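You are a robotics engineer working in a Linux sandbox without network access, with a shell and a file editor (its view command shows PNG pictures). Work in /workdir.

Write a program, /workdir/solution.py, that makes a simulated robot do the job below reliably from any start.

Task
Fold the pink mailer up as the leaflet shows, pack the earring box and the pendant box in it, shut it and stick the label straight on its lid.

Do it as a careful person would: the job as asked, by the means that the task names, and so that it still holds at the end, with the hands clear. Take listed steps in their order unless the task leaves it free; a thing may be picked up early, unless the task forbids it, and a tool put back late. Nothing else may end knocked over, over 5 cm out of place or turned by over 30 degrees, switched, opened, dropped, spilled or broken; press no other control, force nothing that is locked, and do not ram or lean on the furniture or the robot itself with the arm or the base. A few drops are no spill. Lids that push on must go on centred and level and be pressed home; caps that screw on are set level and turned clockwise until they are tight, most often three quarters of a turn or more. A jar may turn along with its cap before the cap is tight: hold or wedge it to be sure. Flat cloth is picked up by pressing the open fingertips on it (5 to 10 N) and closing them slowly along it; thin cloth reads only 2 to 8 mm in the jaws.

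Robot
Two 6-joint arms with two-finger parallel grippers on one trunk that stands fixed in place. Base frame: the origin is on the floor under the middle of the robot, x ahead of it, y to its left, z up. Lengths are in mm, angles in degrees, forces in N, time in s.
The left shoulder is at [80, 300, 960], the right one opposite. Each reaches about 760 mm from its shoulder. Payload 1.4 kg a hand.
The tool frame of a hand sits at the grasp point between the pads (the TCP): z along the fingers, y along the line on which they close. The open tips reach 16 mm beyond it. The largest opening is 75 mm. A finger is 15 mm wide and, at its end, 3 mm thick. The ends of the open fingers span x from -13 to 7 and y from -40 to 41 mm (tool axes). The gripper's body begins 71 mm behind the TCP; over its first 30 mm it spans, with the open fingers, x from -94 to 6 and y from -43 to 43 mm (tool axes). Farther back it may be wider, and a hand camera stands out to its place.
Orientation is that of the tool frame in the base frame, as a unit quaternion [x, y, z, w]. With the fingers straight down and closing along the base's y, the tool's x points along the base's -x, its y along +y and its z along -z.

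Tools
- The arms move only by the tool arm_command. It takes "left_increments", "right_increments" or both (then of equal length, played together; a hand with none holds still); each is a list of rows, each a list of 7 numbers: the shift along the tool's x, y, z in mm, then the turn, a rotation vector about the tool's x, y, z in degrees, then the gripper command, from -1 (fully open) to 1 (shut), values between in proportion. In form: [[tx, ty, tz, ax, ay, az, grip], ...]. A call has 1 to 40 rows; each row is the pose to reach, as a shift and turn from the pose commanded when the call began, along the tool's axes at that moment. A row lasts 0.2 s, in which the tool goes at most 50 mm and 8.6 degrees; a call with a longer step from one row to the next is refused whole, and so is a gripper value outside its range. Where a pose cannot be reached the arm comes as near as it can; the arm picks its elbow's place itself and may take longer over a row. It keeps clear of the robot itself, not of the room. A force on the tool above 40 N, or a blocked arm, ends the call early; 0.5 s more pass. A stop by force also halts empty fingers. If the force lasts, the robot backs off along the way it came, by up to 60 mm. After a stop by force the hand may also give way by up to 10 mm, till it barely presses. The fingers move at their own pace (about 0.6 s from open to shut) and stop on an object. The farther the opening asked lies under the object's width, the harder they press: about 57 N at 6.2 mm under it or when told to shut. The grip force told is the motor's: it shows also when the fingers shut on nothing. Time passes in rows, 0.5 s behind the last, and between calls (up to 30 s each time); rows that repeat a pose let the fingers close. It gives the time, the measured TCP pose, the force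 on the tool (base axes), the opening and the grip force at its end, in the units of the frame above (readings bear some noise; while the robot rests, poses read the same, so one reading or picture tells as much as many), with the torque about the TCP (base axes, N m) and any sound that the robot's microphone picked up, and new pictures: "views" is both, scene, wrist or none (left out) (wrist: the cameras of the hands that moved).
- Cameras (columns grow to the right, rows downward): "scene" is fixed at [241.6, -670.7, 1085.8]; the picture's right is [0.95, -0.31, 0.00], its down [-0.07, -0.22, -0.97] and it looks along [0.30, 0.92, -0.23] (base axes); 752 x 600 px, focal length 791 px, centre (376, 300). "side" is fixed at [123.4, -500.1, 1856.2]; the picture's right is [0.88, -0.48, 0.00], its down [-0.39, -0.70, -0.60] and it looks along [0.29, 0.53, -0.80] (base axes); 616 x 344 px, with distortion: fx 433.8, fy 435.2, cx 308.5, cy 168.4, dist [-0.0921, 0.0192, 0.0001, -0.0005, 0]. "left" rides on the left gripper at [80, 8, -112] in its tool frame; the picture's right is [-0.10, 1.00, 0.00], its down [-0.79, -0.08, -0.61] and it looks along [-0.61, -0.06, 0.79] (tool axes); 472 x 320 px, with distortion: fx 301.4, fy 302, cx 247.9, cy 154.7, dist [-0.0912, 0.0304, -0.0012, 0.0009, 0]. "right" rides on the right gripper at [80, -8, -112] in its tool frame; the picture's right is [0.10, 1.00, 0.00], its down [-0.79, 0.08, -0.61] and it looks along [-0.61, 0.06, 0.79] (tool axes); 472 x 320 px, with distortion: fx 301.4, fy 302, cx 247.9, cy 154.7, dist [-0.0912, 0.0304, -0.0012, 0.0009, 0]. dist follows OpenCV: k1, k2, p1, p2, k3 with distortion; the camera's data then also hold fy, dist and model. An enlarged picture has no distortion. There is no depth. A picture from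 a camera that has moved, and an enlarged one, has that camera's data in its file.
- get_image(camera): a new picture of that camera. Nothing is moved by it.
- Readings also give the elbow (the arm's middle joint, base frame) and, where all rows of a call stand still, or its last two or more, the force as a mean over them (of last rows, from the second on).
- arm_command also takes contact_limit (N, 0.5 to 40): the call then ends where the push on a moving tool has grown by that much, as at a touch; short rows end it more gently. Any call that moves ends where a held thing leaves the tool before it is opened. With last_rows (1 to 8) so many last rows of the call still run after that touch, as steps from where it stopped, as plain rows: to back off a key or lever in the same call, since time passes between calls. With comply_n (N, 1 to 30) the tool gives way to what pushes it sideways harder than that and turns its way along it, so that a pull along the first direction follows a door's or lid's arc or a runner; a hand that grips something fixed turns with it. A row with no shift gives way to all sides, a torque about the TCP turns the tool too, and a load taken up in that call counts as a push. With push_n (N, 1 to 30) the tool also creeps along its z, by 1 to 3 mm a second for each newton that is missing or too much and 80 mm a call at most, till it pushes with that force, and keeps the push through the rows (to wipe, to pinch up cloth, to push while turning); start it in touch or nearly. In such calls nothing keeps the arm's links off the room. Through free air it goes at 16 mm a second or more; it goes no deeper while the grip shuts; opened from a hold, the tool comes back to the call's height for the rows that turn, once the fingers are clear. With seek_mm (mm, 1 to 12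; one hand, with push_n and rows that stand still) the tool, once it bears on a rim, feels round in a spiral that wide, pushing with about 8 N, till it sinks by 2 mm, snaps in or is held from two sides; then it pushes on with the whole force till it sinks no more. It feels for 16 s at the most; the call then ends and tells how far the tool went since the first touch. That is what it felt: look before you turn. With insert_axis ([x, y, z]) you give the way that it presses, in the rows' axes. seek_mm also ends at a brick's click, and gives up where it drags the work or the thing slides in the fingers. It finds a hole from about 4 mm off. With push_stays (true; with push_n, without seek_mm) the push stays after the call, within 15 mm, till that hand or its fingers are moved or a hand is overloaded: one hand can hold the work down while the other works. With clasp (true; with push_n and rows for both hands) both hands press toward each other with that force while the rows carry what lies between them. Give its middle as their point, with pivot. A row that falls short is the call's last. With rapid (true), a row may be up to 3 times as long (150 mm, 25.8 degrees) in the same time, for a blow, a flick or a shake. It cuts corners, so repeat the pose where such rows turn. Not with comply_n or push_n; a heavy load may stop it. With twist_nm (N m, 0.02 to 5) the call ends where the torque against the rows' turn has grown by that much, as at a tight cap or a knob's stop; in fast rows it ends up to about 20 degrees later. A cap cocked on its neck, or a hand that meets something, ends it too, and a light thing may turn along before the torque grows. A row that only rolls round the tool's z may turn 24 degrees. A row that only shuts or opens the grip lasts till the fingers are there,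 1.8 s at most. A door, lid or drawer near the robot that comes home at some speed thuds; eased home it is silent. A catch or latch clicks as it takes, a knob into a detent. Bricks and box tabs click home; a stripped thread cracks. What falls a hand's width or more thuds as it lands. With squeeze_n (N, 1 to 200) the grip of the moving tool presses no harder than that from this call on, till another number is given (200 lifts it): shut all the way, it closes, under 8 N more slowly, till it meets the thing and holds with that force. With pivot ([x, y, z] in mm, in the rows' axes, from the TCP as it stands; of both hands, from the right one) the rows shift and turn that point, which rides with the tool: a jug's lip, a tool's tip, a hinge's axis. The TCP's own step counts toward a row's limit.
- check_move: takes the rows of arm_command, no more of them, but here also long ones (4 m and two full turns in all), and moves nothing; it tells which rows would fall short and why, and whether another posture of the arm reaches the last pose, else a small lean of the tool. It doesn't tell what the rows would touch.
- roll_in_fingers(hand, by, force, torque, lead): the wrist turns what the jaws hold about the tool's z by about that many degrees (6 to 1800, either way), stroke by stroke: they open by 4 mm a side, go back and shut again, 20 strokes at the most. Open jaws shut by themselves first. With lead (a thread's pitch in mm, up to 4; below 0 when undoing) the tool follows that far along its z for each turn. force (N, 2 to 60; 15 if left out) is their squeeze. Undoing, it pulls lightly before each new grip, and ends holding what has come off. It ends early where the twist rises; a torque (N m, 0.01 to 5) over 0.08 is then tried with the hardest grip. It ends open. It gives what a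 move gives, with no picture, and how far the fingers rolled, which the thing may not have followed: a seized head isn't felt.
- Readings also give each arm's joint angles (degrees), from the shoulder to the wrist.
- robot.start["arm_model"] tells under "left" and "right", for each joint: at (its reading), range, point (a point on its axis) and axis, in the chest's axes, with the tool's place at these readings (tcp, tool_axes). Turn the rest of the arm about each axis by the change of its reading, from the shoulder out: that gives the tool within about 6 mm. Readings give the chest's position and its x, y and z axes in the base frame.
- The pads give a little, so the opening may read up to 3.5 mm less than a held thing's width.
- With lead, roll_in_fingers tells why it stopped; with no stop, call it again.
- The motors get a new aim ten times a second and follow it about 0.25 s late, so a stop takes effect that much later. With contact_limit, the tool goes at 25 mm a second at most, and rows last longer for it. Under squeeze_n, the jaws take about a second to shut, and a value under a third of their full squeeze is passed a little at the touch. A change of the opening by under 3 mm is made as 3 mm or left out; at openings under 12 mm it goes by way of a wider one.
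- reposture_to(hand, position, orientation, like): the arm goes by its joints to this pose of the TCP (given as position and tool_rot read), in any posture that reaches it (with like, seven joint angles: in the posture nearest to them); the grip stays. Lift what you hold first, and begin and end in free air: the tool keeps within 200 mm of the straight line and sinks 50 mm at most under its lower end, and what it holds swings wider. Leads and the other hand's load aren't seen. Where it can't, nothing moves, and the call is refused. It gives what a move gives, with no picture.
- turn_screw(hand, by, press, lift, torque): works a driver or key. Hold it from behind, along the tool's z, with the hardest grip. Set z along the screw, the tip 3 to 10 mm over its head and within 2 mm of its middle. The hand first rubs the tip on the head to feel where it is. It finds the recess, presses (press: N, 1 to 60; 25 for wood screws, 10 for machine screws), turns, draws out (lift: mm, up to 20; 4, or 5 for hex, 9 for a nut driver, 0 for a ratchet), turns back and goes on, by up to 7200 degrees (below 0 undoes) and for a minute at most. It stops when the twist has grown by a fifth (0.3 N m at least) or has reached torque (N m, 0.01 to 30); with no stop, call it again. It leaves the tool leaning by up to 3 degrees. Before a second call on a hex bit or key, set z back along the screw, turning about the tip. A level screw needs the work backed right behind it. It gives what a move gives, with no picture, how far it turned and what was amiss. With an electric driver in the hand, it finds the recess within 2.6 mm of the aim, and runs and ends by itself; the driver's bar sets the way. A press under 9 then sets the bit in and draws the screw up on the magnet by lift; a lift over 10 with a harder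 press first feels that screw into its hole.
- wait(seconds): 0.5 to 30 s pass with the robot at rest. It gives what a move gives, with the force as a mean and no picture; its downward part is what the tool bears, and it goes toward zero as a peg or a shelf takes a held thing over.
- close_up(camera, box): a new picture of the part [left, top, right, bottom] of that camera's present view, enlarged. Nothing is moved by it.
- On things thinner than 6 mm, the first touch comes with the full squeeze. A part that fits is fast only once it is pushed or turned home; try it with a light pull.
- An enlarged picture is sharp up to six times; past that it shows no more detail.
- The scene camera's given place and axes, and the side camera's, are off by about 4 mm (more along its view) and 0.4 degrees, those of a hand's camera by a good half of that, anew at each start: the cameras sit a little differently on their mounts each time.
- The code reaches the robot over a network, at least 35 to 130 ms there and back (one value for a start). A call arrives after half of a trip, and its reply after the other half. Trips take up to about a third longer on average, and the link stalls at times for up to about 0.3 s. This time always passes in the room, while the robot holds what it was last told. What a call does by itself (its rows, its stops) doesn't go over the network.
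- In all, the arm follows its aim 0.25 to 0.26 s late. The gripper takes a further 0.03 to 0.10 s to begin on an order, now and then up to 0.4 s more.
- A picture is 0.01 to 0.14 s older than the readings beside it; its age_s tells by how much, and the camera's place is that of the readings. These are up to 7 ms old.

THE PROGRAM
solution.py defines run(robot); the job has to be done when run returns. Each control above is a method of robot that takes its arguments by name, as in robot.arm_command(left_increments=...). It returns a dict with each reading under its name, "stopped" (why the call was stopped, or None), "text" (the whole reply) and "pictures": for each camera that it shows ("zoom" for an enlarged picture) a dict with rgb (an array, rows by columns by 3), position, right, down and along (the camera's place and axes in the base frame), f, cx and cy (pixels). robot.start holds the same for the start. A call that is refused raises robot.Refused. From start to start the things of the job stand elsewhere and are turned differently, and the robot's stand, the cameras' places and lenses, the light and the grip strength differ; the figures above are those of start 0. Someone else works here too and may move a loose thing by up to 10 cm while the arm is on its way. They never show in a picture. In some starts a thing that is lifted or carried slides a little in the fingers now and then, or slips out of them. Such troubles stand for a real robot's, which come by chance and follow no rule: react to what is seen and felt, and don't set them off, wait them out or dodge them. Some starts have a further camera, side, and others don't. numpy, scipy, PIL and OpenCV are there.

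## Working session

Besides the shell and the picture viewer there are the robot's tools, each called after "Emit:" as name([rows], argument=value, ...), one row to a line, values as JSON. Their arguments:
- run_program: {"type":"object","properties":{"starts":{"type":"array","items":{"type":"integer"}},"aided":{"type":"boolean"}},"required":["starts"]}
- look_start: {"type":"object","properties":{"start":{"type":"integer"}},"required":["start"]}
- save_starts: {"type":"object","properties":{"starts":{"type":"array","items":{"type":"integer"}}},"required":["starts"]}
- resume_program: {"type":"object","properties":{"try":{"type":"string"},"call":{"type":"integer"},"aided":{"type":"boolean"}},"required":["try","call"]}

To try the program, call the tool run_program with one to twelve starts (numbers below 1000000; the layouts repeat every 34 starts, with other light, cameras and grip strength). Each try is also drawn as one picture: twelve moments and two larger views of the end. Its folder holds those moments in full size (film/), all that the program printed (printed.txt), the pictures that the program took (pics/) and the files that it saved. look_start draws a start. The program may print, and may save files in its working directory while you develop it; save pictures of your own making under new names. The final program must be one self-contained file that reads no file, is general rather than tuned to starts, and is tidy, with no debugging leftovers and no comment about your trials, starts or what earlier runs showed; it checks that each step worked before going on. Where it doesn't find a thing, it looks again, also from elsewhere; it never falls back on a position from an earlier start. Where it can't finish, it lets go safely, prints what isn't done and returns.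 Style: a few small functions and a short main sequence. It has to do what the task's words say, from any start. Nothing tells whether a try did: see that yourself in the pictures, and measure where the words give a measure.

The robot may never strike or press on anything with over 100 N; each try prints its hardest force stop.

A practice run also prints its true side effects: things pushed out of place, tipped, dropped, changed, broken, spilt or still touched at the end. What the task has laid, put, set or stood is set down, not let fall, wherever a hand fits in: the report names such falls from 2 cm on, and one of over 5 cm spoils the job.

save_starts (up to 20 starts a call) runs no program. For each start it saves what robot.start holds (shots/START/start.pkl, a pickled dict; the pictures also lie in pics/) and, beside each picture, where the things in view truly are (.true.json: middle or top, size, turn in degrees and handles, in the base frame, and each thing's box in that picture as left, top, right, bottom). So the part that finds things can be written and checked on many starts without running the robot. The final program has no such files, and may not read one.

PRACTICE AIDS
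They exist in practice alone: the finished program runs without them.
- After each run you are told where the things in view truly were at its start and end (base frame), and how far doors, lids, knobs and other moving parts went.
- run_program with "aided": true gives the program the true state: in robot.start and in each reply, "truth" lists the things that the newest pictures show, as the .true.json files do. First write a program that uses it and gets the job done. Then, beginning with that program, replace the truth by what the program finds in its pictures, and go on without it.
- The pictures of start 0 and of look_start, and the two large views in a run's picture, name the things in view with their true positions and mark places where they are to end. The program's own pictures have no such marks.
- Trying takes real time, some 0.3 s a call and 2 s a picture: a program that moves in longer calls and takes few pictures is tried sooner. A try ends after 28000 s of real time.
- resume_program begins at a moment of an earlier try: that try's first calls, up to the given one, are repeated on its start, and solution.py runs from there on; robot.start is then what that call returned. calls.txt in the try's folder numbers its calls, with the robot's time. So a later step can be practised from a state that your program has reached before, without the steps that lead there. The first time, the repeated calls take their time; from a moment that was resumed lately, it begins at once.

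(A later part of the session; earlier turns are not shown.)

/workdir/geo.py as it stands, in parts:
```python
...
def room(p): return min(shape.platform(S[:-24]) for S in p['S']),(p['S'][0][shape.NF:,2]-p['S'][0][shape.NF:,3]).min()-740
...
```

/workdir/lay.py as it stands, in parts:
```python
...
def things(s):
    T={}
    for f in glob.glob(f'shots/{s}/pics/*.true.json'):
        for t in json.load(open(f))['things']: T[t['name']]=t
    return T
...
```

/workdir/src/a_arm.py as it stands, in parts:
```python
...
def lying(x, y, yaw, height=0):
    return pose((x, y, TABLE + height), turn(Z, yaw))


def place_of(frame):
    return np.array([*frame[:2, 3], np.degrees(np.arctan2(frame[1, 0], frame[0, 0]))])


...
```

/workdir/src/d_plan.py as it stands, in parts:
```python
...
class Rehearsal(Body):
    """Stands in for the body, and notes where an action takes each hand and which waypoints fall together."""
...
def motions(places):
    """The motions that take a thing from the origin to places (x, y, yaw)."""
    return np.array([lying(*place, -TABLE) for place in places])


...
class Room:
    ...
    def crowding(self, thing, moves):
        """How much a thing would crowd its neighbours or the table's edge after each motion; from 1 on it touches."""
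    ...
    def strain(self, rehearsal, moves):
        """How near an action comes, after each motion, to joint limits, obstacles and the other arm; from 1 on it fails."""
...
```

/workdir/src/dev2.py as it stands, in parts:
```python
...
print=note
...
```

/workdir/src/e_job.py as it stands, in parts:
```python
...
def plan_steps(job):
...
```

```bash
cd /workdir && cat src/d_plan.py src/e_job.py
```

```text
ORIGIN = lying(0, 0, 0)
FINGER_BALLS = [(x, side * y, z, r, side) for side in (1, -1) for x, y, z, r in ((1, 0, 11, 5), (-4, 3, -22, 10), (-30, 3, -25, 10))]
HAND_BALLS = np.array(FINGER_BALLS + [(x, y, -72, 27, 0) for x in (-20, -72) for y in (20, -20)]
                      + [(88, 0, -122, 16, 0), (45, 0, -124, 10, 0), (-44, 0, -125, 32, 0), (*WRIST, 33, 0)])
RADII = np.r_[HAND_BALLS[:, 3], 32, 32, 32, 38]


class Rehearsal(Body):
    """Stands in for the body, and notes where an action takes each hand and which waypoints fall together."""

    def __init__(self, body, action, *arguments):
        self.left, self.right = self.arms = [copy(arm) for arm in body.arms]
        self.ways, self.busy, self.meetings = {arm: [] for arm in self.arms}, set(), []
        self.result = action(self, *arguments)

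    def go(self, arm, *ways, **options):
        self.busy.add(arm)
        for arm.at in ways:
            self.ways[arm].append(arm.at)
            if len(self.busy) == 2:
                self.meetings.append([len(noted) - 1 for noted in self.ways.values()])

    def hop(self, arm, end, height=110):
        self.go(arm, end.above(height), end)

    def park(self, arm, mailer):
        self.busy.discard(arm)

    def wait(self, *arguments):
        pass

    feel = wait
    note = wait


def shortfall(room, wanted):
    return (1 - room / wanted).clip(0) ** 2


def motions(places):
    """The motions that take a thing from the origin to places (x, y, yaw)."""
    return np.array([lying(*place, -TABLE) for place in places])


def opened(mask, shape):
    return cv2.morphologyEx(np.uint8(mask), cv2.MORPH_OPEN, np.ones(shape)) > 0


def look_up(grid, points):
    cells = np.rint((points - GRID[0, 0])[..., :grid.ndim] / CELL).astype(int)
    return grid[tuple(np.moveaxis(cells.clip(0, np.subtract(grid.shape, 1)), -1, 0))]


class Room:
    """The table's front edge and how high the things on the table stand."""

    def __init__(self, views, mailer, boxes, label):
        rough, x = share(views, 'plain') < 0.45, GRID[:, :1, 0]
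        self.edge = x[(rough[:, 40:-40].mean(1, keepdims=True) > 0.7) & (x < mailer.frame[0, 3])].max(initial=0) - CELL
        rough &= (off_blank(mailer.frame, GRID) > 12) & (x > self.edge + 15)
        for thing, margin in [(box, 18) for box in boxes] + [(label, 35)]:
            rough &= outside(thing.faces[:1], GRID) > margin
        behind_boards = np.maximum.accumulate(opened(ndimage.maximum_filter1d(rough, 5, 0, origin=2), (1, 25)), 0).cumsum(0)
        self.heights = np.max([18 * rough, 90 * opened(rough, (10, 10)), (2.2 * CELL * behind_boards).clip(0, 220),
                               66 * (outside(label.faces, GRID) < 10), 125 * (GRID[..., 0] < 168)], 0)
        self.furnish(boxes)

    def furnish(self, boxes):
        """Reckons the distance to the nearest obstacle, along the table and through the air."""
        heights = np.max([self.heights] + [22 * (outside(box.faces[:1], GRID) < 4) for box in boxes], 0)
        self.ground = CELL * signed_distance((heights > 0) & (GRID[..., 0] > self.edge) | (GRID[..., 0] < self.edge - 50)) + 4
        solid = np.arange(0, 280, CELL) < np.maximum(heights, GRID[..., 0] < self.edge)[..., None]
        self.air = CELL * np.float32(signed_distance(solid)) + 4

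    def crowding(self, thing, moves):
        """How much a thing would crowd its neighbours or the table's edge after each motion; from 1 on it touches."""
        shape = thing.shape()
        points = rim_points(shape, 12) * (1, 1, 0)
        points = points[np.unique(points // 12, axis=0, return_index=True)[1]]
        points = points[outside(shape[:1] if thing.size else shape, points * 1.03) > 0]
        rim, floor = ((moves[:, :3, :3] @ p.T + moves[:, :3, 3:]).swapaxes(1, 2) for p in (points, shape[0]))
        return shortfall(look_up(self.ground, rim).min(1), 12) + shortfall(floor[..., 0].min(1) - self.edge, 20)

    def strain(self, rehearsal, moves):
        """How near an action comes, after each motion, to joint limits, obstacles and the other arm; from 1 on it fails."""
        strain, bulks, fingers = np.zeros(len(moves)), [], len(FINGER_BALLS)
        for arm, ways in rehearsal.ways.items():
            if ways:
                joints, margin = arm.solve(moves[:, None] @ np.array([w.tool for w in ways]))
                hands = np.array([apply(w.tool, HAND_BALLS[:, :3] + np.outer(HAND_BALLS[:, 4], Y) * w.opening / 2) for w in ways])
                balls = np.concatenate([hands @ moves[:, None, :3, :3].swapaxes(2, 3) + moves[:, None, None, :3, 3], arm.forearm(joints)], 2)
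                strain += shortfall(margin.min(1) - 1, 7) + shortfall((look_up(self.air, balls) - RADII).min((1, 2)), 14)
                WHY.append((arm.name[0], margin.min(1), (look_up(self.air, balls) - RADII).min((1, 2))))
                bulks.append(balls[:, :, fingers:])
        if rehearsal.meetings:
            a, b = (bulk[:, index] for bulk, index in zip(bulks, np.transpose(rehearsal.meetings)))
            squares = (a * a).sum(-1)[..., None] + (b * b).sum(-1)[..., None, :] - 2 * a @ b.swapaxes(2, 3)
            strain += shortfall((np.sqrt(squares.min(1)) - RADII[fingers:] - RADII[fingers:, None]).min((1, 2)), 30)
            WHY.append(('a', (np.sqrt(squares.min(1)) - RADII[fingers:] - RADII[fingers:, None]).min((1, 2))))
        return strain


def handles(mailer):
    """The ways to grip the mailer at the origin, as side of the hand and waypoint: by a side wall or else by a back ear."""
    def standing(name):
        return [(side, ORIGIN @ np.diag([side, 1, 1, 1])) for side in (1, -1) if mailer.angles.get((name, side), 0) > 60]
    return ([(side, on_side_wall(frame)) for side, frame in standing('lining')]
            or [(side, on_back_ear(frame, 0, (22 + facing * (pitch - 20) / 3, 10), pointing(90 * facing, pitch), 46))
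                for (_, frame), side, facing, pitch in product(standing('back ear'), (1, -1), (1, -1), (20, 42))])


def take(body, side, grip):
    pinch(body, body.pair(side)[0], grip)


class Routes:
    """The places to which the mailer can be slid over the table, with changes of grip."""

    def __init__(self, body, room, mailer):
        here, self.handles = place_of(mailer.frame), handles(mailer)
        askew = round(((90 - here[2]) % 360 - 180) / 5)
        cells = np.array(list(product(range(-16, 17), range(-24, 25), range(min(0, askew - 8), max(0, askew + 8) + 1))))
        places = here + cells * (15, 15, 5)
        near = (abs(places[:, :2] - (435, 30)) < np.maximum((150, 200), abs(here[:2] - (435, 30)) + 20)).all(1)
        crowding = room.crowding(mailer, motions(places[near]))
        free = crowding < max(0.8, room.crowding(mailer, motions([here]))[0] + 0.3)
        cells, places, crowding = cells[near][free], places[near][free], crowding[free]
        moves = motions(places)
        strains = np.array([room.strain(Rehearsal(body, take, *handle), moves) for handle in self.handles])
        self.handle, node = np.nonzero(strains < 0.8)
        cells, self.places, toll = cells[node], places[node], 1 + 20 * (strains + crowding)[self.handle, node]
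        a, b = cKDTree(np.c_[cells, 1.25 * np.eye(len(strains))[self.handle]]).query_pairs(1.8, output_type='ndarray').T
        lengths = np.linalg.norm(cells[a] - cells[b], axis=1) + 12 * (self.handle[a] != self.handle[b])
        graph = sparse.csr_matrix((lengths * (toll[a] + toll[b]) / 2, (a, b)), (len(node),) * 2)
        self.costs, self.previous, _ = dijkstra(graph, False, np.flatnonzero(~cells.any(1)), return_predecessors=True, min_only=True)
        self.costs += 2 * abs(cells[:, 2] - askew) + abs(self.places[:, 1]) / 12
        order = np.argsort(self.costs)
        goals = order[np.unique(node[order], return_index=True)[1]]
        self.goals = thinned(goals[np.isfinite(self.costs[goals]) & (abs(cells[goals, 2] - askew) <= 8)], 1200)

    def first_leg(self, goal):
        """The grip with which the route to a goal begins, and the places that it goes through in that grip."""
        route = [goal]
        while self.previous[route[0]] >= 0:
            route.insert(0, self.previous[route[0]])
        handle = self.handle[route[0]]
        return self.handles[handle], self.places[list(takewhile(lambda node: self.handle[node] == handle, route))]


WIDE_VIEWS = [((380, 270, 250), (75, 0, 0)), ((330, 400, 260), (80, 8, 0)), ((130, 400, 260), (100, 10, 0)), ((150, 240, 220), (100, -8, 0))]
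NEAR_VIEWS = [((100, -100, 110), (130, 5, 70)), ((140, -140, 130), (120, 45, 85)), ((60, -260, 180), (145, 35, 80)),
              ((130, -120, 160), (75, -5, -25)), ((150, -50, 120), (170, 5, 20)), ((300, -170, 120), (190, 45, 70)),
              ((290, -10, 110), (170, 30, -15)), ((190, -50, 110), (110, 45, -70)), ((150, 40, 110), (140, 45, -75)),
              ((130, 30, 170), (135, 15, -85)), ((150, -130, 110), (100, 20, 0))]
ROOM_FRAME = lying(0, 0, -90)
SIDES = [(1,), (-1,)]
UNMOVED = np.eye(4)[None]
TRIES = 4


@dataclass(eq=False)
class Step:
    """An action on the mailer, the variants of its arguments and what has to be fetched for it."""
    name: str
    action: callable
    variants: list
    fetch: callable = None
    in_place: bool = False


class Job:
    def __init__(self, robot):
        self.body = Body(robot)
        self.cameras = [Camera(arm.name, arm) for arm in self.body.arms] + [Camera('scene')]
        self.mailer = Thing('pink mailer', 'pink')
        self.boxes = [Thing('pendant box', 'purple', (48, 75, 18)), Thing('earring box', 'black', (50, 50, 18))]
        self.label = Thing('label', 'white', (60, 80, 0), 62)

    def pictures(self, cameras):
        return [View(camera, self.body.robot.get_image(camera=camera.name)['pictures'][camera.name]) for camera in cameras]

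    def tour(self, frame=ROOM_FRAME, stops=WIDE_VIEWS):
        views = []
        for point, angles in stops:
            self.body.together(frame, point, pointing(*angles))
            views += self.pictures(self.cameras[:2] if views else self.cameras)
        return views

    def survey(self):
        """Finds the things and the free table, and measures the arms' errors against the flat blank."""
        views = self.tour()
        for camera in self.cameras:
            learn_camera(camera, views)
        self.mailer.spot(views)
        views += self.tour(lying(*np.clip(apply(self.mailer.frame, 50 * Y)[:2], (410, -50), (480, 50)), -90), NEAR_VIEWS)
        self.mailer.frame, explained = calibrate(views, self.mailer.frame)
        for arm in self.body.arms:
            arm.start_afresh(0)
        if explained < 0.75:
            raise Mishap('the views of the mailer do not agree')
        for thing in self.boxes + [self.label]:
            thing.spot(views)
            if not thing.fit([view for view in views if view.camera is self.cameras[thing is self.label]]):
                raise Mishap(f'the {thing.name} is not clear to see')
        self.label.frame = self.label.frame @ pose(R=turn(Z, 180 * (self.label.frame[0, 1] < 0)))
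        self.room = Room(views, self.mailer, self.boxes, self.label)

    def look(self, folds=()):
        """Parks the hands and finds the mailer and its creases anew."""
        for arm in self.body.arms:
            self.body.park(arm, self.mailer.frame)
        if not (self.mailer.follow(self.pictures(self.cameras), folds) or self.mailer.follow(self.tour(), folds)):
            raise Mishap('the mailer is not clear to see')
        compare(self)

    def look_at(self, thing, arm):
        """Finds a thing anew with a hand's camera, from nearby or else from all round."""
        place = thing.frame[:2, 3] - arm.points[0, :2]
        reach = np.clip(np.linalg.norm(place), 250, 480)
        frame = lying(*arm.points[0, :2], np.degrees(np.arctan2(place[1], place[0])))
        self.body.hop(arm, way(frame, (reach, 0, 70 + thing.height * 1.5), pointing(0, (reach - 250) / 11)))
        if not thing.follow(self.pictures([camera for camera in self.cameras if camera.arm is arm])):
            views = self.tour()
            thing.spot(views)
            raise Mishap(f'the {thing.name} was not where it had been')

    def easiest(self, action, variants):
        """The least strain of an action at a fixed place, and the first variant of its arguments that has about that."""
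        strains = np.array([self.room.strain(Rehearsal(self.body, action, *variant), UNMOVED)[0] for variant in variants])
        return strains.min(), variants[np.argmax(strains < strains.min() + 0.03)]

    def has(self, folds):
        return all(abs(self.mailer.angles.get(crease, 0) - angle) < 28 for crease, angle in folds.items())

    def open_variants(self, step):
        """The variants of a step that are still to do, each with its rehearsal."""
        rehearsals = [(variant, Rehearsal(self.body, step.action, ORIGIN, *variant)) for variant in step.variants]
        return [(variant, rehearsal) for variant, rehearsal in rehearsals if not (rehearsal.result and self.has(rehearsal.result))]

    def strain(self, steps, places):
        moves = motions(places)
        return self.room.crowding(self.mailer, moves) + sum(
            np.min([self.room.strain(rehearsal, moves) for _, rehearsal in self.open_variants(step)] or [0], 0) for step in steps)

    def make_room(self, steps):
        """Slides the mailer, if the first steps are awkward where it lies, to where as many as possible are easy."""
        due = steps[:1] + list(takewhile(lambda step: step.in_place, steps[1:]))
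        for _ in range(5):
            here = self.strain(due, [place_of(self.mailer.frame)])[0]
            if here < 0.2:
                return
            routes = Routes(self.body, self.room, self.mailer)
            strains = self.strain(due, routes.places[routes.goals]) if len(routes.goals) else np.array([here])
            note(f'room here {here:.2f} best {strains.min():.2f} of {len(strains)}')
            if strains.min() > here - 0.15:
                return
            goals = routes.goals[strains < strains.min() + 0.05]
            for step in steps[len(due):]:
                easy = self.strain([step], routes.places[goals]) < 0.1
                if not easy.any():
                    break
                goals = goals[easy]
            self.slide(*routes.first_leg(goals[routes.costs[goals].argmin()]))

    def slide(self, handle, places):
        (arm, other), moves = self.body.pair(handle[0]), motions(places)
        note(f'slide {arm.name} {places[0].round()} {places[-1].round()}')
        self.body.hop(other, way(own(ROOM_FRAME, other), (430, 300, 200), pointing(90, 15)))
        pinch(self.body, arm, handle[1].carried(moves[0]))
        for part in np.array_split(moves, len(moves) // 4 + 1):
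            self.body.go(arm, *(handle[1].backed(1.5).carried(move, opening=0, speed=10) for move in part))
            self.mailer.frame = part[-1] @ ORIGIN
            self.body.feel(arm, 0.5, 9)
        let_go(self.body, arm)
        self.body.park(arm, self.mailer.frame)
        self.look()

    def do(self, steps):
        step = steps[0]
        if handles(self.mailer) and not step.in_place:
            self.make_room(steps)
        variants = [(self.mailer.frame, *variant) for variant, _ in self.open_variants(step)]
        strain, arguments = self.easiest(step.action, variants)
        note(f'{step.name} {strain:.2f} {[a for a in arguments if np.ndim(a) == 0]}')
        if strain > 1.5:
            raise Mishap('there is no room for it')
        if step.fetch:
            step.fetch(arguments[-1])
        folds = step.action(self.body, *arguments) or {}
        self.look(folds)
        if not self.has(folds):
            raise Mishap('the card did not stay folded')

    def best_grasp(self, box, axes):
        self.room.furnish([other for other in self.boxes if other is not box])
        turns = range(0, 360, 90 if box.size[0] == box.size[1] else 180)
        return self.easiest(pick_box, [(box.frame @ pose(R=turn(Z, yaw + skew)), R) for R, skew in axes for yaw in turns])

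    def put_aside(self, box, R):
        """Sets a box down where it is clear of the blank and can be taken with the axes R, unless it lies so already."""
        def unfitness(places):
            moves = motions(places)
            clear = np.min([off_blank(blank, moves[:, :3, 3]) for blank in blanks], 0) - max(box.size) / 2
            return self.room.strain(Rehearsal(self.body, pick_box, ORIGIN, R), moves) + self.room.crowding(box, moves) + shortfall(clear, 90)
        middle, work = pose(50 * Y), lying(max(400, self.room.edge + 130), 20, -90)
        blanks = [between(self.mailer.frame @ middle, work @ middle, t) @ inverse(middle) for t in np.linspace(0, 1, 5)]
        here = unfitness([place_of(self.best_grasp(box, [(R, 0)])[1][0])])[0]
        if here < 0.3:
            return
        self.look_at(box, self.body.left)
        strain, (source, held) = self.best_grasp(box, [(ahead(pitch, lean), skew) for lean, skew, pitch in sorted(
            product((0, 10, -10, 20, -20), (0, 14, -14, 26, -26), (20, 35, 48)), key=lambda v: abs(v[0]) + abs(v[1]) ** 2 / 24 + v[2] / 9)])
        places = np.array(list(product(range(int(self.room.edge) + 40, 640, 20), range(140, 520, 20), range(-150, -20, 20))))
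        costs = unfitness(places) + self.room.strain(Rehearsal(self.body, pick_box, ORIGIN, held), motions(places))
        costs += np.linalg.norm(places[:, :2] - source[:2, 3], axis=1) / 2000 + abs(places[:, 2] - place_of(source)[2]) / 3000
        note(f'aside {box.name} here {here:.2f} grasp {strain:.2f} best {costs.min():.2f} {places[costs.argmin()]}')
        if costs.min() < here:
            pick_box(self.body, source, held)
            box.frame = lying(*places[costs.argmin()])
            set_box_down(self.body, box.frame, held)

    def fetch_box(self, box, R):
        self.look_at(box, self.body.left)
        if self.best_grasp(box, [(R, 0)])[0] > 0.8:
            self.put_aside(box, R)
            self.look_at(box, self.body.left)
        pick_box(self.body, *self.best_grasp(box, [(R, 0)])[1])

    def peeling(self, grip):
        return self.easiest(peel_label, [(self.label.frame, grip, pitch) for pitch in (60, 66, 52, 45, 36)])

    def fetch_label(self, grip):
        peel_label(self.body, *self.peeling(grip)[1])

    def label_grips(self):
        grips = [pointing(90 + heading, 90, roll) for heading in (0, -15, 15, -30, 30) for roll in (-90, 90)]
        strains = np.array([self.peeling(grip)[0] for grip in grips])
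        return [(grip,) for grip, strain in zip(grips, strains) if strain < strains.min() + 0.15]

    def back_off(self):
        """Lets go of whatever the fingers hold and draws them out."""
        for arm in self.body.arms:
            let_go(self.body, arm, 30, 30, np.clip(arm.width + 12, 30, 75))

    def insist(self, name, action, *arguments):
        for attempt in range(TRIES):
            try:
                if attempt and action != self.survey:
                    self.back_off()
                    self.look()
                return action(*arguments)
            except Mishap as mishap:
                print(f'{name}: {mishap}')
        raise Mishap(name)


PACKING = [(pose((18, 3, 0)), ahead(33)), (pose((-40, 3, 0), turn(Z, -90)), ahead(20))]


def plan_steps(job):
    any_way = [(side, across, facing, pitch, heading) for pitch, heading, facing, across, side
               in product((22, 32, 42), (25, -20, 70, -65, 110, -110), (1, -1), (1, -1), (1, -1))]
    return [Step('crease a back ear', crease_back_ear, any_way),
            Step('stand the front wall up', crease_front_wall, SIDES),
            *[Step('fold a front ear in', fold_front_ear, SIDES)] * 2,
            Step('crease the other back ear', crease_back_ear, SIDES),
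            Step('stand the back wall up and roll a side wall', raise_back_wall, SIDES[::-1]),
            Step('roll the other side wall', roll_other_wall, SIDES),
            *[Step(f'pack the {box.name}', put_box_in, [place], partial(job.fetch_box, box)) for box, place in zip(job.boxes, PACKING)],
            *[Step('fold a lid wing', fold_wing, SIDES)] * 2,
            Step('fold the tuck flap', bend_tuck, SIDES[::-1]),
            Step('shut the lid', shut_lid, SIDES),
            Step('stick the label on', stick_label, job.label_grips(), job.fetch_label, in_place=True)]


def clear_table(job):
    for box, (_, R) in zip(job.boxes, PACKING):
        job.insist(f'put the {box.name} aside', job.put_aside, box, R)
    job.room.furnish(job.boxes)
    job.look()
```

```bash
cd /workdir && cat src/dev2.py dry2.py
```

```text
import pickle,base64,zlib,time,sys
np.set_printoptions(precision=2,suppress=True,linewidth=200)
LOG=[];TRUTH={};WHY=[];JOB=[];CHECK={};GAUGE=[];LAST={};DRY=False;OUT=[]
class Spy:
    def __init__(s,r):
        s.r=r;s.start=r.start;s.Refused=r.Refused;s.n=CALL0;s.note('start',{},r.start)
    def note(s,name,kw,r):
        for t in r.get('truth',[]): TRUTH[t['name'].replace('pink mailer ','')]=t
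        LOG.append(dict(r,call=name,kw=kw,n=s.n,state=[[np.asarray(x).tolist() for x in(a.aim,a.trend,a.goal,a.offsets,a.at.point,a.at.R,a.at.opening,a.at.tip,a.at.push,a.base)] for j in JOB for a in j.body.arms]))
        for k in r:
            if 'out of reach' in k: note(f'SHORT {k[:5]} {r[k]}')
            if not k.startswith(('left_','right_','chest','time_s','text','stopped','pictures','truth','taken','arm_model','stops so','left hand out','right hand out','left joints','right joints')) and 'times;' not in k: note(f'!! {k} {r[k]}')
    def __getattr__(s,name):
        def f(**kw):
            r=getattr(s.r,name)(**kw);s.n+=1;s.note(name,kw,r);return r
        return f
SHORT={'front wall':('F','front'),'back wall':('B','back'),'lid':('Lid','lid'),'tuck flap':('Tk','tuck')}
for w,sd in(('left',-1),('right',1)):
    for a,b,c in(('front ear','FE','front ear'),('back ear','BE','back ear'),('outer wall','O','wall'),('wall top','T','rim'),('inner wall','I','lining'),('lid wing','W','wing')): SHORT[f'{w} {a}']=(w[0]+b,(c,sd))
def true_frame(n='pink mailer'):
    m=TRUTH[n];F=lying(*m['centre'][:2],m['yaw']);return GAUGE[0]@F if GAUGE else F
def brief():
    now={s:f"{TRUTH[n]['now']:.0f}" for n,(s,_) in SHORT.items() if n in TRUTH and abs(TRUTH[n]['now']-float(LAST.get(s,0)))>2.5}
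    if 'pink mailer' in TRUTH and GAUGE and (p:=place_of(true_frame())) is not None and abs(p-LAST.get('p',0)).max()>2.5: LAST['p']=p;now['M']='%.0f,%.0f,%.0f'%tuple(p)
    LAST.update(now);return ' '.join(k+v for k,v in now.items())
def note(text,frame=None,arm=None):
    OUT.append(f"{LOG[-1]['n']} {text} {'' if arm is None else apply(np.linalg.inv(frame),arm.fingertip).round(1)} {brief()}")
    if DRY: sys.stdout.write(OUT[-1]+'\n')
print=note
Body.note=lambda s,*a:DRY or note(*a)
def compare(job):
    if DRY: return
    if 'pink mailer' not in TRUTH: return note(f"at {place_of(job.mailer.frame).round()} "+' '.join(f"{s}{job.mailer.angles[c]:.0f}" for s,c in SHORT.values() if c in job.mailer.angles))
    e=place_of(inverse(true_frame())@job.mailer.frame)
    note(f"err {e.round(1)} "+' '.join(f"{s}~{job.mailer.angles.get(c,0):.0f}/{TRUTH[n]['now']:.0f}" for n,(s,c) in SHORT.items() if n in TRUTH and abs(job.mailer.angles.get(c,0)-TRUTH[n]['now'])>7))
def unreachable(arm,end,joints,miss):
    if 'unreach' not in OUT[-1]: note(f'unreachable {arm.name} {end.point.round()} {joints.round()} {miss:.0f}')
def state(job):
    return dict(cams=[(c.error,c.grey,c.gripper) for c in job.cameras],things=[(t.frame,dict(t.angles)) for t in[job.mailer,job.label]+job.boxes],room=(job.room.edge,np.uint8(job.room.heights)),gauge=list(GAUGE))
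def restore(job,s):
    for a,x in zip(job.body.arms,s['arms']):
        x=[np.array(v) for v in x];a.aim,a.trend,a.goal,a.offsets=x[:4];a.at=Way(x[4],x[5],float(x[6]),x[7],x[8]);a.base=x[9]
    for c,x in zip(job.cameras,s['cams']): c.error,c.grey,c.gripper=x
    for t,x in zip([job.mailer,job.label]+job.boxes,s['things']): t.frame,t.angles=x
    job.room=Room.__new__(Room);job.room.edge,job.room.heights=s['room'];job.room.furnish(job.boxes);GAUGE[:]=s['gauge']
def run(robot):
    robot=Spy(robot);job=Job(robot);JOB[:]=[job];k=-1;note('go')
    try:
        if STATE:
            s=pickle.loads(zlib.decompress(base64.b64decode(STATE)));restore(job,s);k=s['step']
        else:
            job.insist('survey',job.survey)
            if 'pink mailer' in TRUTH: GAUGE[:]=[job.mailer.frame@inverse(true_frame())]
        if k<0: CHECK[robot.n]=dict(state(job),step=-1);clear_table(job);k=0
        steps=plan_steps(job)
        for k in range(k,min(STOP,len(steps))):
            CHECK[robot.n]=dict(state(job),step=k);WHY.clear();job.insist(steps[k].name,job.do,steps[k:])
        note('DONE')
    except Mishap as m: note(f'GAVE UP {m}')
    finally:
        if not DRY:
            pickle.dump(LOG,open('log.pkl','wb'));pickle.dump(CHECK,open('check.pkl','wb'));open('notes.txt','w').write('\n'.join(OUT)+'\n');sys.stdout.write(OUT[-1]+'\n')
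"""python dry2.py RUN_startN ... : survey from the run's pictures, then the whole job with an ideal world"""
import sys,pickle,time,traceback,types,numpy as np,cv2,build,shape
def dry(d,quiet=False,hook=None):
    mod=types.ModuleType('sol');sys.modules['sol']=mod;G=mod.__dict__;exec(compile(build.source(),'solution.py','exec'),G);G['DRY']=True;g=mod
    L=pickle.load(open(f'runs/{d}/log.pkl','rb'));L[0].pop('truth',0)
    class Fake:
        start=L[0];Refused=RuntimeError
        def __getattr__(s,n): return lambda **k:dict(L[0])
    it=iter(L[1:]);old=d.startswith('071')
    def tour(job,frame=None,stops=g.WIDE_VIEWS):
        V=[];n=2*(12 if old and frame is not None else len(stops))+1
        while len(V)<n:
            l=next(it)
            for a,st in zip(job.body.arms,l['state']):
                a.aim=np.array(st[0])
                if 'left_joint angles' in l: a.read(l)
            V+=[g.View(c,l['pictures'][c.name]) for c in job.cameras if c.name in l.get('pictures',{})]
        return V
    W={};aim_for=g.Arm.aim_for
    def hooked(a,q,row):
        r=aim_for(a,q,row);job=g.JOB[0];a.S=[shape.spheres(a,q,row.opening)];b=a.base;a.base=np.eye(4);a.S.append(shape.spheres(a,r[:6],row.opening));a.base=b
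        f=sys._getframe();names=[]
        while f:
            if f.f_code.co_filename=='solution.py' and f.f_code.co_name not in('run','go','follow','insist','do'): names.insert(0,f.f_code.co_name)
            f=f.f_back
        o=job.body.pair(a.side)[1];S=a.S[0];body=S[shape.NF:]
        key=(job.mailer.frame.tobytes(),str(job.mailer.angles))
        if W.get('key')!=key: W['key']=key;P=g.rim_points(job.mailer.faces,10);W['P']=P[P[:,2]>750]
        v=[shape.gap(a.S[i][shape.NF::2],o.S[i][::2]) if hasattr(o,'S') else 999 for i in(0,1)]+[(g.look_up(job.room.air,S[:-24,:3])-S[:-24,3]).min(),(body[:,2]-body[:,3]).min()-740,min((q-a.offsets-a.low).min(),(a.high-q+a.offsets).min())]
        B=S if names[-1]=='hop' else body
        v.append(shape.gap(B,np.c_[W['P'],0*W['P'][:,0]]) if len(W['P']) and not {'raise_back_wall','shut_lid','stick_label'}&set(names) and names[-1]!='slide' and names[0]!='look' else 999)
        k=a.name[0]+':'+'/'.join(names);W[k]=np.minimum(W.get(k,999),v);return r
    def send(b,aims,**k):
        for a in aims: a.aim=aims[a][-1][:6];a.joints=a.goal-a.offsets;a.width=a.at.opening
    def follow(t,views,folds=()): t.angles.update(folds);return True
    if not quiet: g.Arm.aim_for=hooked
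    g.Job.tour=tour;g.Job.pictures=lambda *a:[];g.Body.send=send;g.Body.hear=g.Body.feel=lambda *a:0;g.Thing.follow=follow
    note=g.note;g.note=lambda t,*a:t.startswith(('fit','spot','calib')) or ' 0.0' in t[-22:] and not t.startswith(('room','aside')) or note(t,*a)
    if hook: hook(g)
    t=time.time();g.run(Fake());print(d,'edge',g.JOB[0].room.edge,'%.0fs'%(time.time()-t))
    for k,v in W.items():
        bad=':' in k and [f'{n} {x:.0f}' for n,x,m in zip(('arms','armsCmd','obst','table','joint','card'),v,(18,12,5,12,1,6)) if x<m]
        if bad: print('TIGHT',k,*bad)
    return g
if __name__=='__main__':
    for d in sys.argv[1:]:
        if d!='-q': dry(d,'-q' in sys.argv)
```

```bash
cd /workdir && sed -i "s/L\[0\].pop('truth',0)/[L[0].pop(k,0) for k in('truth','call','kw','n','state')]/" dry2.py && (timeout 500 python dry2.py 071_start10 071_start8 071_start6 > /tmp/a.txt 2>&1 & timeout 500 python dry2.py 071_start29 071_start24 > /tmp/b.txt 2>&1; wait; cat /tmp/a.txt /tmp/b.txt)
```

```text
0 go  
0 aside pendant box here 2.27 grasp 0.00 best 0.14 [ 365  360 -150]  
0 aside earring box here 1.37 grasp 0.00 best 0.19 [345 460 -30]  
0 crease a back ear 0.82 [1, -1, -1, 22, 25]  
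1 room here 54.72 best 0.01 of 821  
1 slide right [482. -53. 144.] [467.  -8. 169.]  
1 room here 55.36 best 0.01 of 821  
1 slide right [467.  -8. 169.] [452.   7. 184.]  
1 room here 41.54 best 0.01 of 821  
1 slide left [ 452.    7. -176.] [422.  -8. -86.]  
3 room here 1.31 best 0.00 of 1021  
3 slide left [422.  -8. -86.] [407.   7. -91.]  
3 DONE  
071_start10 edge 285.0 33s
TIGHT r:crease_back_ear/crease obst 3
TIGHT l:put_box_in/set_box_down card -25
TIGHT r:fetch_label/peel_label obst -10
0 go  
0 crease a back ear 14.78 [-1, 1, 1, 22, 25]  
0 crease a back ear: there is no room for it  
0 crease a back ear 14.78 [-1, 1, 1, 22, 25]  
0 crease a back ear: there is no room for it  
0 crease a back ear 14.78 [-1, 1, 1, 22, 25]  
0 crease a back ear: there is no room for it  
0 crease a back ear 14.78 [-1, 1, 1, 22, 25]  
0 crease a back ear: there is no room for it  
0 GAVE UP crease a back ear  
071_start8 edge 240.0 13s
0 go  
0 aside pendant box here 1.50 grasp 0.00 best 0.20 [275 360 -30]  
0 aside earring box here 1.85 grasp 0.00 best 0.07 [535 300 -90]  
0 crease a back ear 0.00 [1, 1, 1, 22, 25]  
1 room here 2.87 best 0.01 of 751  
1 slide left [ 308.  -17. -110.] [368.  73. -95.]  
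3 room here 3.89 best 0.00 of 1112  
3 slide left [368.  73. -95.] [398.  -2. -75.]  
3 DONE  
071_start6 edge 195.0 24s
TIGHT l:make_room/slide/pinch obst 3
TIGHT l:put_box_in/set_box_down card -29
TIGHT r:fetch_label/peel_label obst -10
0 go  
0 aside pendant box here 15.05 grasp 0.00 best 0.11 [ 475  480 -150]  
0 aside earring box here 1.38 grasp 0.00 best 0.43 [455 400 -30]  
0 crease a back ear 0.00 [-1, 1, 1, 22, 25]  
1 room here 15.82 best 2.42 of 917  
1 slide left [483. 142. -84.] [453. -98. -89.]  
1 room here 2.42 best 2.42 of 920  
1 stand the front wall up 1.69 [-1]  
1 stand the front wall up: there is no room for it  
1 room here 2.42 best 2.42 of 920  
1 stand the front wall up 1.69 [-1]  
1 stand the front wall up: there is no room for it  
1 room here 2.42 best 2.42 of 920  
1 stand the front wall up 1.69 [-1]  
1 stand the front wall up: there is no room for it  
1 room here 2.42 best 2.42 of 920  
1 stand the front wall up 1.69 [-1]  
1 stand the front wall up: there is no room for it  
1 GAVE UP stand the front wall up  
071_start29 edge 395.0 20s
0 go  
0 aside pendant box here 1.14 grasp 0.00 best 0.08 [ 265  340 -150]  
0 aside earring box here 1.50 grasp 0.00 best 0.07 [525 340 -90]  
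0 crease a back ear 0.00 [-1, -1, -1, 22, 25]  
1 room here 62.10 best 0.01 of 994  
1 slide left [481. -42.  42.] [391. -42. -23.]  
1 room here 41.25 best 0.01 of 994  
1 slide right [391. -42. -23.] [376. -42. -83.]  
3 room here 0.65 best 0.65 of 1  
3 roll the other side wall 0.65 [1]  
3 DONE  
071_start24 edge 185.0 29s
TIGHT l:clear_table/put_aside/set_box_down obst 4
TIGHT l:roll_other_wall/pinch obst 3
TIGHT r:roll_other_wall/roll_side_wall/hop obst 0
TIGHT r:roll_other_wall/roll_side_wall obst 4
TIGHT l:put_box_in/set_box_down card -7
TIGHT r:fetch_label/peel_label obst -10
```

```bash
cd /workdir && cat > rooms.py <<'EOF'
import sys,numpy as np,cv2,dry2,pickle
def draw(g,job):
    h=job.room.heights;im=cv2.applyColorMap(np.uint8(np.clip(h*1.1,0,255)),cv2.COLORMAP_JET);im[h==0]=235
    im[g.GRID[...,0]<job.room.edge]//=2
    im=cv2.resize(im,None,fx=2,fy=2,interpolation=cv2.INTER_NEAREST)
    for t,c in zip([job.mailer,job.label]+job.boxes,((180,100,255),(0,160,0),(160,0,120),(0,0,0))):
        for f in t.faces: cv2.polylines(im,[np.int32((f[:,[1,0]]-g.GRID[0,0,[1,0]])/g.CELL*2)],True,c,1)
    return np.ascontiguousarray(im[::-1,::-1])
if __name__=='__main__':
    I=[]
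    for d in sys.argv[1:]:
        def hook(g): g.STOP=0;g.clear_table=lambda j:0
        g=dry2.dry(d,True,hook);im=draw(g,g.JOB[0]);cv2.putText(im,d,(5,370),0,0.6,(255,255,255),2);I.append(im)
    while len(I)%3: I.append(I[0]*0)
    cv2.imwrite('v/rooms.png',np.vstack([np.hstack(I[i:i+3]) for i in range(0,len(I),3)]))
EOF
python rooms.py 071_start9 071_start10 071_start8 071_start6 071_start29 071_start24 | grep edge
```

```text
071_start9 edge 290.0 6s
071_start10 edge 285.0 7s
071_start8 edge 240.0 7s
071_start6 edge 195.0 7s
071_start29 edge 395.0 7s
071_start24 edge 185.0 7s
```

View /workdir/v/rooms.png

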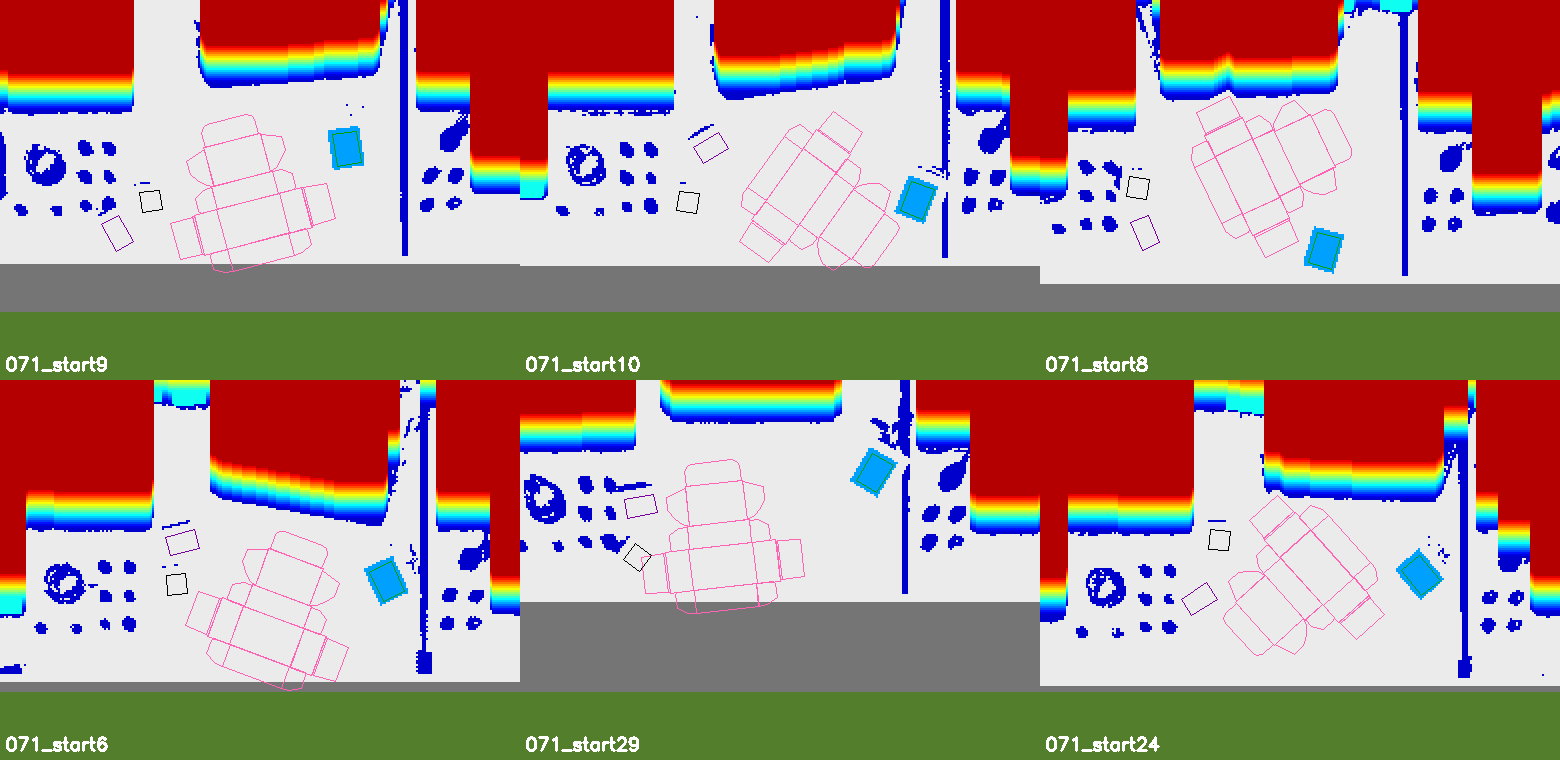

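```bash
cd /workdir && cat > w1.py <<'EOF'
import sys,numpy as np,dry2
def load(d):
    def hook(g): g.STOP=0
    g=dry2.dry(d,True,hook);return g,g.JOB[0]
def why(g,job,action,*a):
    g.WHY.clear();s=job.room.strain(g.Rehearsal(job.body,action,*a),g.UNMOVED)[0]
    return s,' '.join(w[0]+':'+','.join('%.0f'%x[0] for x in w[1:]) for w in g.WHY)
if __name__=='__main__':
    g,job=load('071_start8');print(g.place_of(job.mailer.frame))
    st=g.plan_steps(job)
    R=sorted((why(g,job,g.crease_back_ear,job.mailer.frame,*v),v) for v in st[0].variants)
    for r in R[:25]: print(r)
    g,job=load('071_start29')
    for x in(500,520,540,560):
      for y in(-50,0,50):
        for s in(1,-1): print(x,y,s,why(g,job,g.crease_front_wall,g.lying(x,y,-90),s),job.room.crowding(job.mailer,g.motions([(x,y,-90)])))
EOF
python w1.py
```

```text
0 go  
0 DONE  
071_start8 edge 240.0 8s
[ 507.74  131.34 -154.64]
((np.float64(14.775496005272592), 'l:-19,33 r:35,78 a:44'), (-1, 1, 1, 22, 25))
((np.float64(14.775496005272592), 'l:-19,36 r:35,78 a:36'), (-1, 1, 1, 42, 25))
((np.float64(14.775496005272592), 'l:-19,36 r:35,78 a:37'), (-1, 1, 1, 32, 25))
((np.float64(14.781960705367261), 'l:-19,33 r:30,89 a:28'), (-1, 1, 1, 22, -65))
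((np.float64(14.794935862050178), 'l:-19,36 r:30,89 a:26'), (-1, 1, 1, 32, -65))
((np.float64(14.846092036785103), 'l:-19,36 r:30,89 a:22'), (-1, 1, 1, 42, -65))
((np.float64(15.086406996420923), 'l:64,117 r:-19,33 a:32'), (1, -1, 1, 22, 70))
((np.float64(15.086406996420923), 'l:66,78 r:-19,33 a:38'), (1, -1, 1, 22, 25))
((np.float64(15.09459207715982), 'l:46,125 r:-19,33 a:27'), (1, -1, 1, 22, 110))
((np.float64(15.20133480306601), 'l:48,132 r:-19,11 a:22'), (1, 1, -1, 42, 110))
((np.float64(15.216565426461058), 'l:48,132 r:-19,15 a:19'), (1, 1, -1, 22, 110))
((np.float64(15.24549939192109), 'l:48,132 r:-19,14 a:18'), (1, 1, -1, 32, 110))
((np.float64(15.276644727661123), 'l:66,78 r:-19,36 a:33'), (1, -1, 1, 32, 25))
((np.float64(15.299761746028302), 'l:64,117 r:-19,36 a:25'), (1, -1, 1, 32, 70))
((np.float64(15.32862323548487), 'l:5,108 r:-19,11 a:29'), (1, 1, -1, 42, 70))
((np.float64(15.365758073244034), 'l:5,108 r:-19,14 a:21'), (1, 1, -1, 32, 70))
((np.float64(15.375585290734124), 'l:5,108 r:-19,15 a:21'), (1, 1, -1, 22, 70))
((np.float64(15.403574838443392), 'l:66,78 r:-19,6 a:32'), (1, -1, -1, 22, 25))
((np.float64(15.50152595751437), 'l:64,117 r:-19,6 a:21'), (1, -1, -1, 22, 70))
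((np.float64(15.533733268483527), 'l:46,125 r:-19,6 a:19'), (1, -1, -1, 22, 110))
((np.float64(15.607145484509648), 'l:42,43 r:-19,26 a:8'), (-1, -1, 1, 42, -65))
((np.float64(15.636229847743229), 'l:46,125 r:-19,36 a:12'), (1, -1, 1, 32, 110))
((np.float64(15.64593709793906), 'l:66,78 r:-19,4 a:35'), (1, -1, -1, 32, 25))
((np.float64(15.733033570174722), 'l:64,117 r:-19,4 a:21'), (1, -1, -1, 32, 70))
((np.float64(15.804002064093993), 'l:46,125 r:-19,4 a:18'), (1, -1, -1, 32, 110))
0 go  
0 aside pendant box here 15.05 grasp 0.00 best 0.11 [ 475  480 -150]  
0 aside earring box here 1.38 grasp 0.00 best 0.43 [455 400 -30]  
0 DONE  
071_start29 edge 395.0 9s
500 -50 1 (np.float64(15.078329787025284), 'l:-18,127 r:11,2 a:27') [0.08]
500 -50 -1 (np.float64(30.097488567348112), 'l:-18,2 r:-19,124 a:27') [0.08]
500 0 1 (np.float64(15.078329787025284), 'l:-18,127 r:8,2 a:27') [0.]
500 0 -1 (np.float64(17.485837441337154), 'l:-1,2 r:-19,127 a:27') [0.]
500 50 1 (np.float64(21.207019831081595), 'l:-18,127 r:-9,2 a:27') [0.]
500 50 -1 (np.float64(16.344499336098483), 'l:3,2 r:-19,127 a:27') [0.]
520 -50 1 (np.float64(14.647936856168881), 'l:-18,120 r:4,11 a:27') [0.21]
520 -50 -1 (np.float64(29.35782149180569), 'l:-18,11 r:-19,112 a:27') [0.21]
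520 0 1 (np.float64(17.05745866246853), 'l:-18,144 r:-4,11 a:27') [0.]
520 0 -1 (np.float64(29.35782149180569), 'l:-18,11 r:-19,141 a:27') [0.]
520 50 1 (np.float64(29.357821491805684), 'l:-18,144 r:-19,11 a:27') [0.]
520 50 -1 (np.float64(19.049255697286046), 'l:-6,11 r:-19,144 a:27') [0.]
540 -50 1 (np.float64(19.488691716441508), 'l:-18,111 r:-8,26 a:27') [0.21]
540 -50 -1 (np.float64(29.300294689797088), 'l:-18,26 r:-19,99 a:27') [0.21]
540 0 1 (np.float64(29.300294689797088), 'l:-18,158 r:-19,26 a:27') [0.]
540 0 -1 (np.float64(29.300294689797088), 'l:-18,26 r:-19,132 a:27') [0.]
540 50 1 (np.float64(29.300294689797088), 'l:-18,162 r:-19,26 a:27') [0.]
540 50 -1 (np.float64(29.300294689797088), 'l:-18,26 r:-19,159 a:27') [0.]
560 -50 1 (np.float64(29.300294689797088), 'l:-18,105 r:-19,44 a:27') [0.]
560 -50 -1 (np.float64(29.30029468979708), 'l:-18,44 r:-19,87 a:27') [0.]
560 0 1 (np.float64(29.300294689797088), 'l:-18,153 r:-19,44 a:27') [0.]
560 0 -1 (np.float64(29.300294689797088), 'l:-18,44 r:-19,116 a:27') [0.]
560 50 1 (np.float64(29.30029468979708), 'l:-18,165 r:-19,44 a:27') [0.]
560 50 -1 (np.float64(29.300294689797088), 'l:-18,44 r:-19,143 a:27') [0.]
```

```bash
cd /workdir && cat lay.py | head -40; python - <<'EOF'
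import lay
for s in (9,6,29):
    print(s,{k:([round(x) for x in (v.get('centre') or v.get('top') or [0])],round(v.get('yaw',0)),v.get('size')) for k,v in lay.things(s).items() if 'now' not in v})
EOF
```

```text
import json,glob,numpy as np,cv2
half=[(0,-108),(100,-107),(125.5,-92),(125.5,-52),(201.5,-46),(201.5,46),(125.5,52),(125.5,92),(100,107),(72.5,110),(122.6,154.5),(122.6,187.5),(73,204),(68.8,243),(49,263),(0,263)]
out=np.array(half+[(-a,b) for a,b in half[::-1]])
def things(s):
    T={}
    for f in glob.glob(f'shots/{s}/pics/*.true.json'):
        for t in json.load(open(f))['things']: T[t['name']]=t
    return T
if __name__=='__main__':
  tiles=[];names=set()
  for s in range(34):
    T=things(s);names|=set(T)
    im=np.full((200,270,3),255,np.uint8);k=0.22
    P=lambda p:np.int32(np.round(np.c_[135-np.atleast_2d(p)[:,1]*k,195-np.atleast_2d(p)[:,0]*k]))
    def R(y): y=np.radians(y);return np.array([[np.cos(y),np.sin(y)],[-np.sin(y),np.cos(y)]])
    m=T['pink mailer'];cv2.fillPoly(im,[P(out@R(m['yaw'])+m['centre'][:2])],(190,170,250))
    for n,t in T.items():
        if 'mailer' in n or 'size' not in t: continue
        c=np.array([[-1,-1],[1,-1],[1,1],[-1,1]])*np.array(t['size'][:2])/2
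        cv2.fillPoly(im,[P(c@R(t['yaw'])+t['centre'][:2])],(0,0,255) if n=='label' else (200,0,120) if 'box' in n else (0,0,0))
    d=T.get('daisy clay bead')
    if d: cv2.line(im,tuple(P([d['centre'][0]-145,600])[0]),tuple(P([d['centre'][0]-145,-600])[0]),(0,150,0))
    for y in(300,-300): cv2.circle(im,tuple(P([60,y])[0]),5,(0,0,0))
    cv2.drawMarker(im,tuple(P([420,0])[0]),(255,0,0),0,8)
    cv2.putText(im,str(s),(3,14),0,.5,(0,0,0));cv2.rectangle(im,(0,0),(269,199),(128,128,128));tiles.append(im)
    print(s,m['centre'][:2],m['yaw'],'edge',d and d['centre'][0]-145,'bead y',d and d['centre'][1],'label',T['label']['centre'][:2],T['label']['yaw'])
  tiles+=[tiles[0]*0]*2
  cv2.imwrite('v/lay.png',np.vstack([np.hstack(tiles[i:i+6]) for i in range(0,36,6)]))
  print([n for n in names if 'mailer' not in n])
9 {'pink mailer': ([398, 17, 741], -76, [161.0, 102.0, 2.0]), 'earring box': ([448, 272, 749], 8, [50.0, 50.0, 18.0]), 'pink mailer inside': ([402, 18, 742], -76, [122.0, 76.0]), 'pendant box': ([369, 354, 749], 118, [48.0, 75.0, 18.0]), 'label': ([578, -217, 802], -81, [60.0, 80.0, 0.0]), 'black clay slug': ([435, -420, 747], -90, [19.0, 19.0, 15.0]), 'white clay slug': ([435, -485, 747], -90, [19.0, 19.0, 15.0]), 'purple clay slug': ([505, -425, 747], -90, [19.0, 19.0, 15.0]), 'pink clay slug': ([505, -490, 747], -90, [19.0, 19.0, 15.0]), 'daisy clay bead': ([435, 370, 748], -90, [18.0, 18.0, 16.0])}
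6 {'pink mailer': ([308, -19, 741], -110, [161.0, 102.0, 2.0]), 'earring box': ([438, 205, 749], -85, [50.0, 50.0, 18.0]), 'pink mailer inside': ([311, -20, 742], -110, [122.0, 76.0]), 'pendant box': ([540, 191, 749], 14, [48.0, 75.0, 18.0]), 'label': ([444, -318, 802], -65, [60.0, 80.0, 0.0]), 'brass spacer bead': ([335, 380, 744], -90, [12.0, 12.0, 8.0]), 'pen finial': ([325, 450, 747], -90, [14.0, 14.0, 14.0]), 'ink refill': ([435, 620, 777], -90, [6.0, 6.0, 55.0]), 'marble pen holder': ([435, 480, 761], -90, [80.0, 80.0, 42.0]), 'pen parts block': ([435, 620, 757], -90, [56.0, 144.0, 34.0]), 'pen barrel': ([480, 620, 783], -90, [12.0, 12.0, 78.0]), 'pink clay bead': ([405, 380, 746], -90, [16.0, 16.0, 12.0])}
29 {'pink mailer': ([480, 143, 741], -84, [161.0, 102.0, 2.0]), 'earring box': ([500, 354, 751], -122, [50.0, 50.0, 18.0]), 'pink mailer inside': ([484, 144, 742], -84, [122.0, 76.0]), 'pendant box': ([628, 347, 749], -169, [48.0, 75.0, 18.0]), 'label': ([713, -234, 802], -120, [60.0, 80.0, 0.0]), 'daisy clay bead': ([535, 420, 748], -90, [18.0, 18.0, 16.0])}
```

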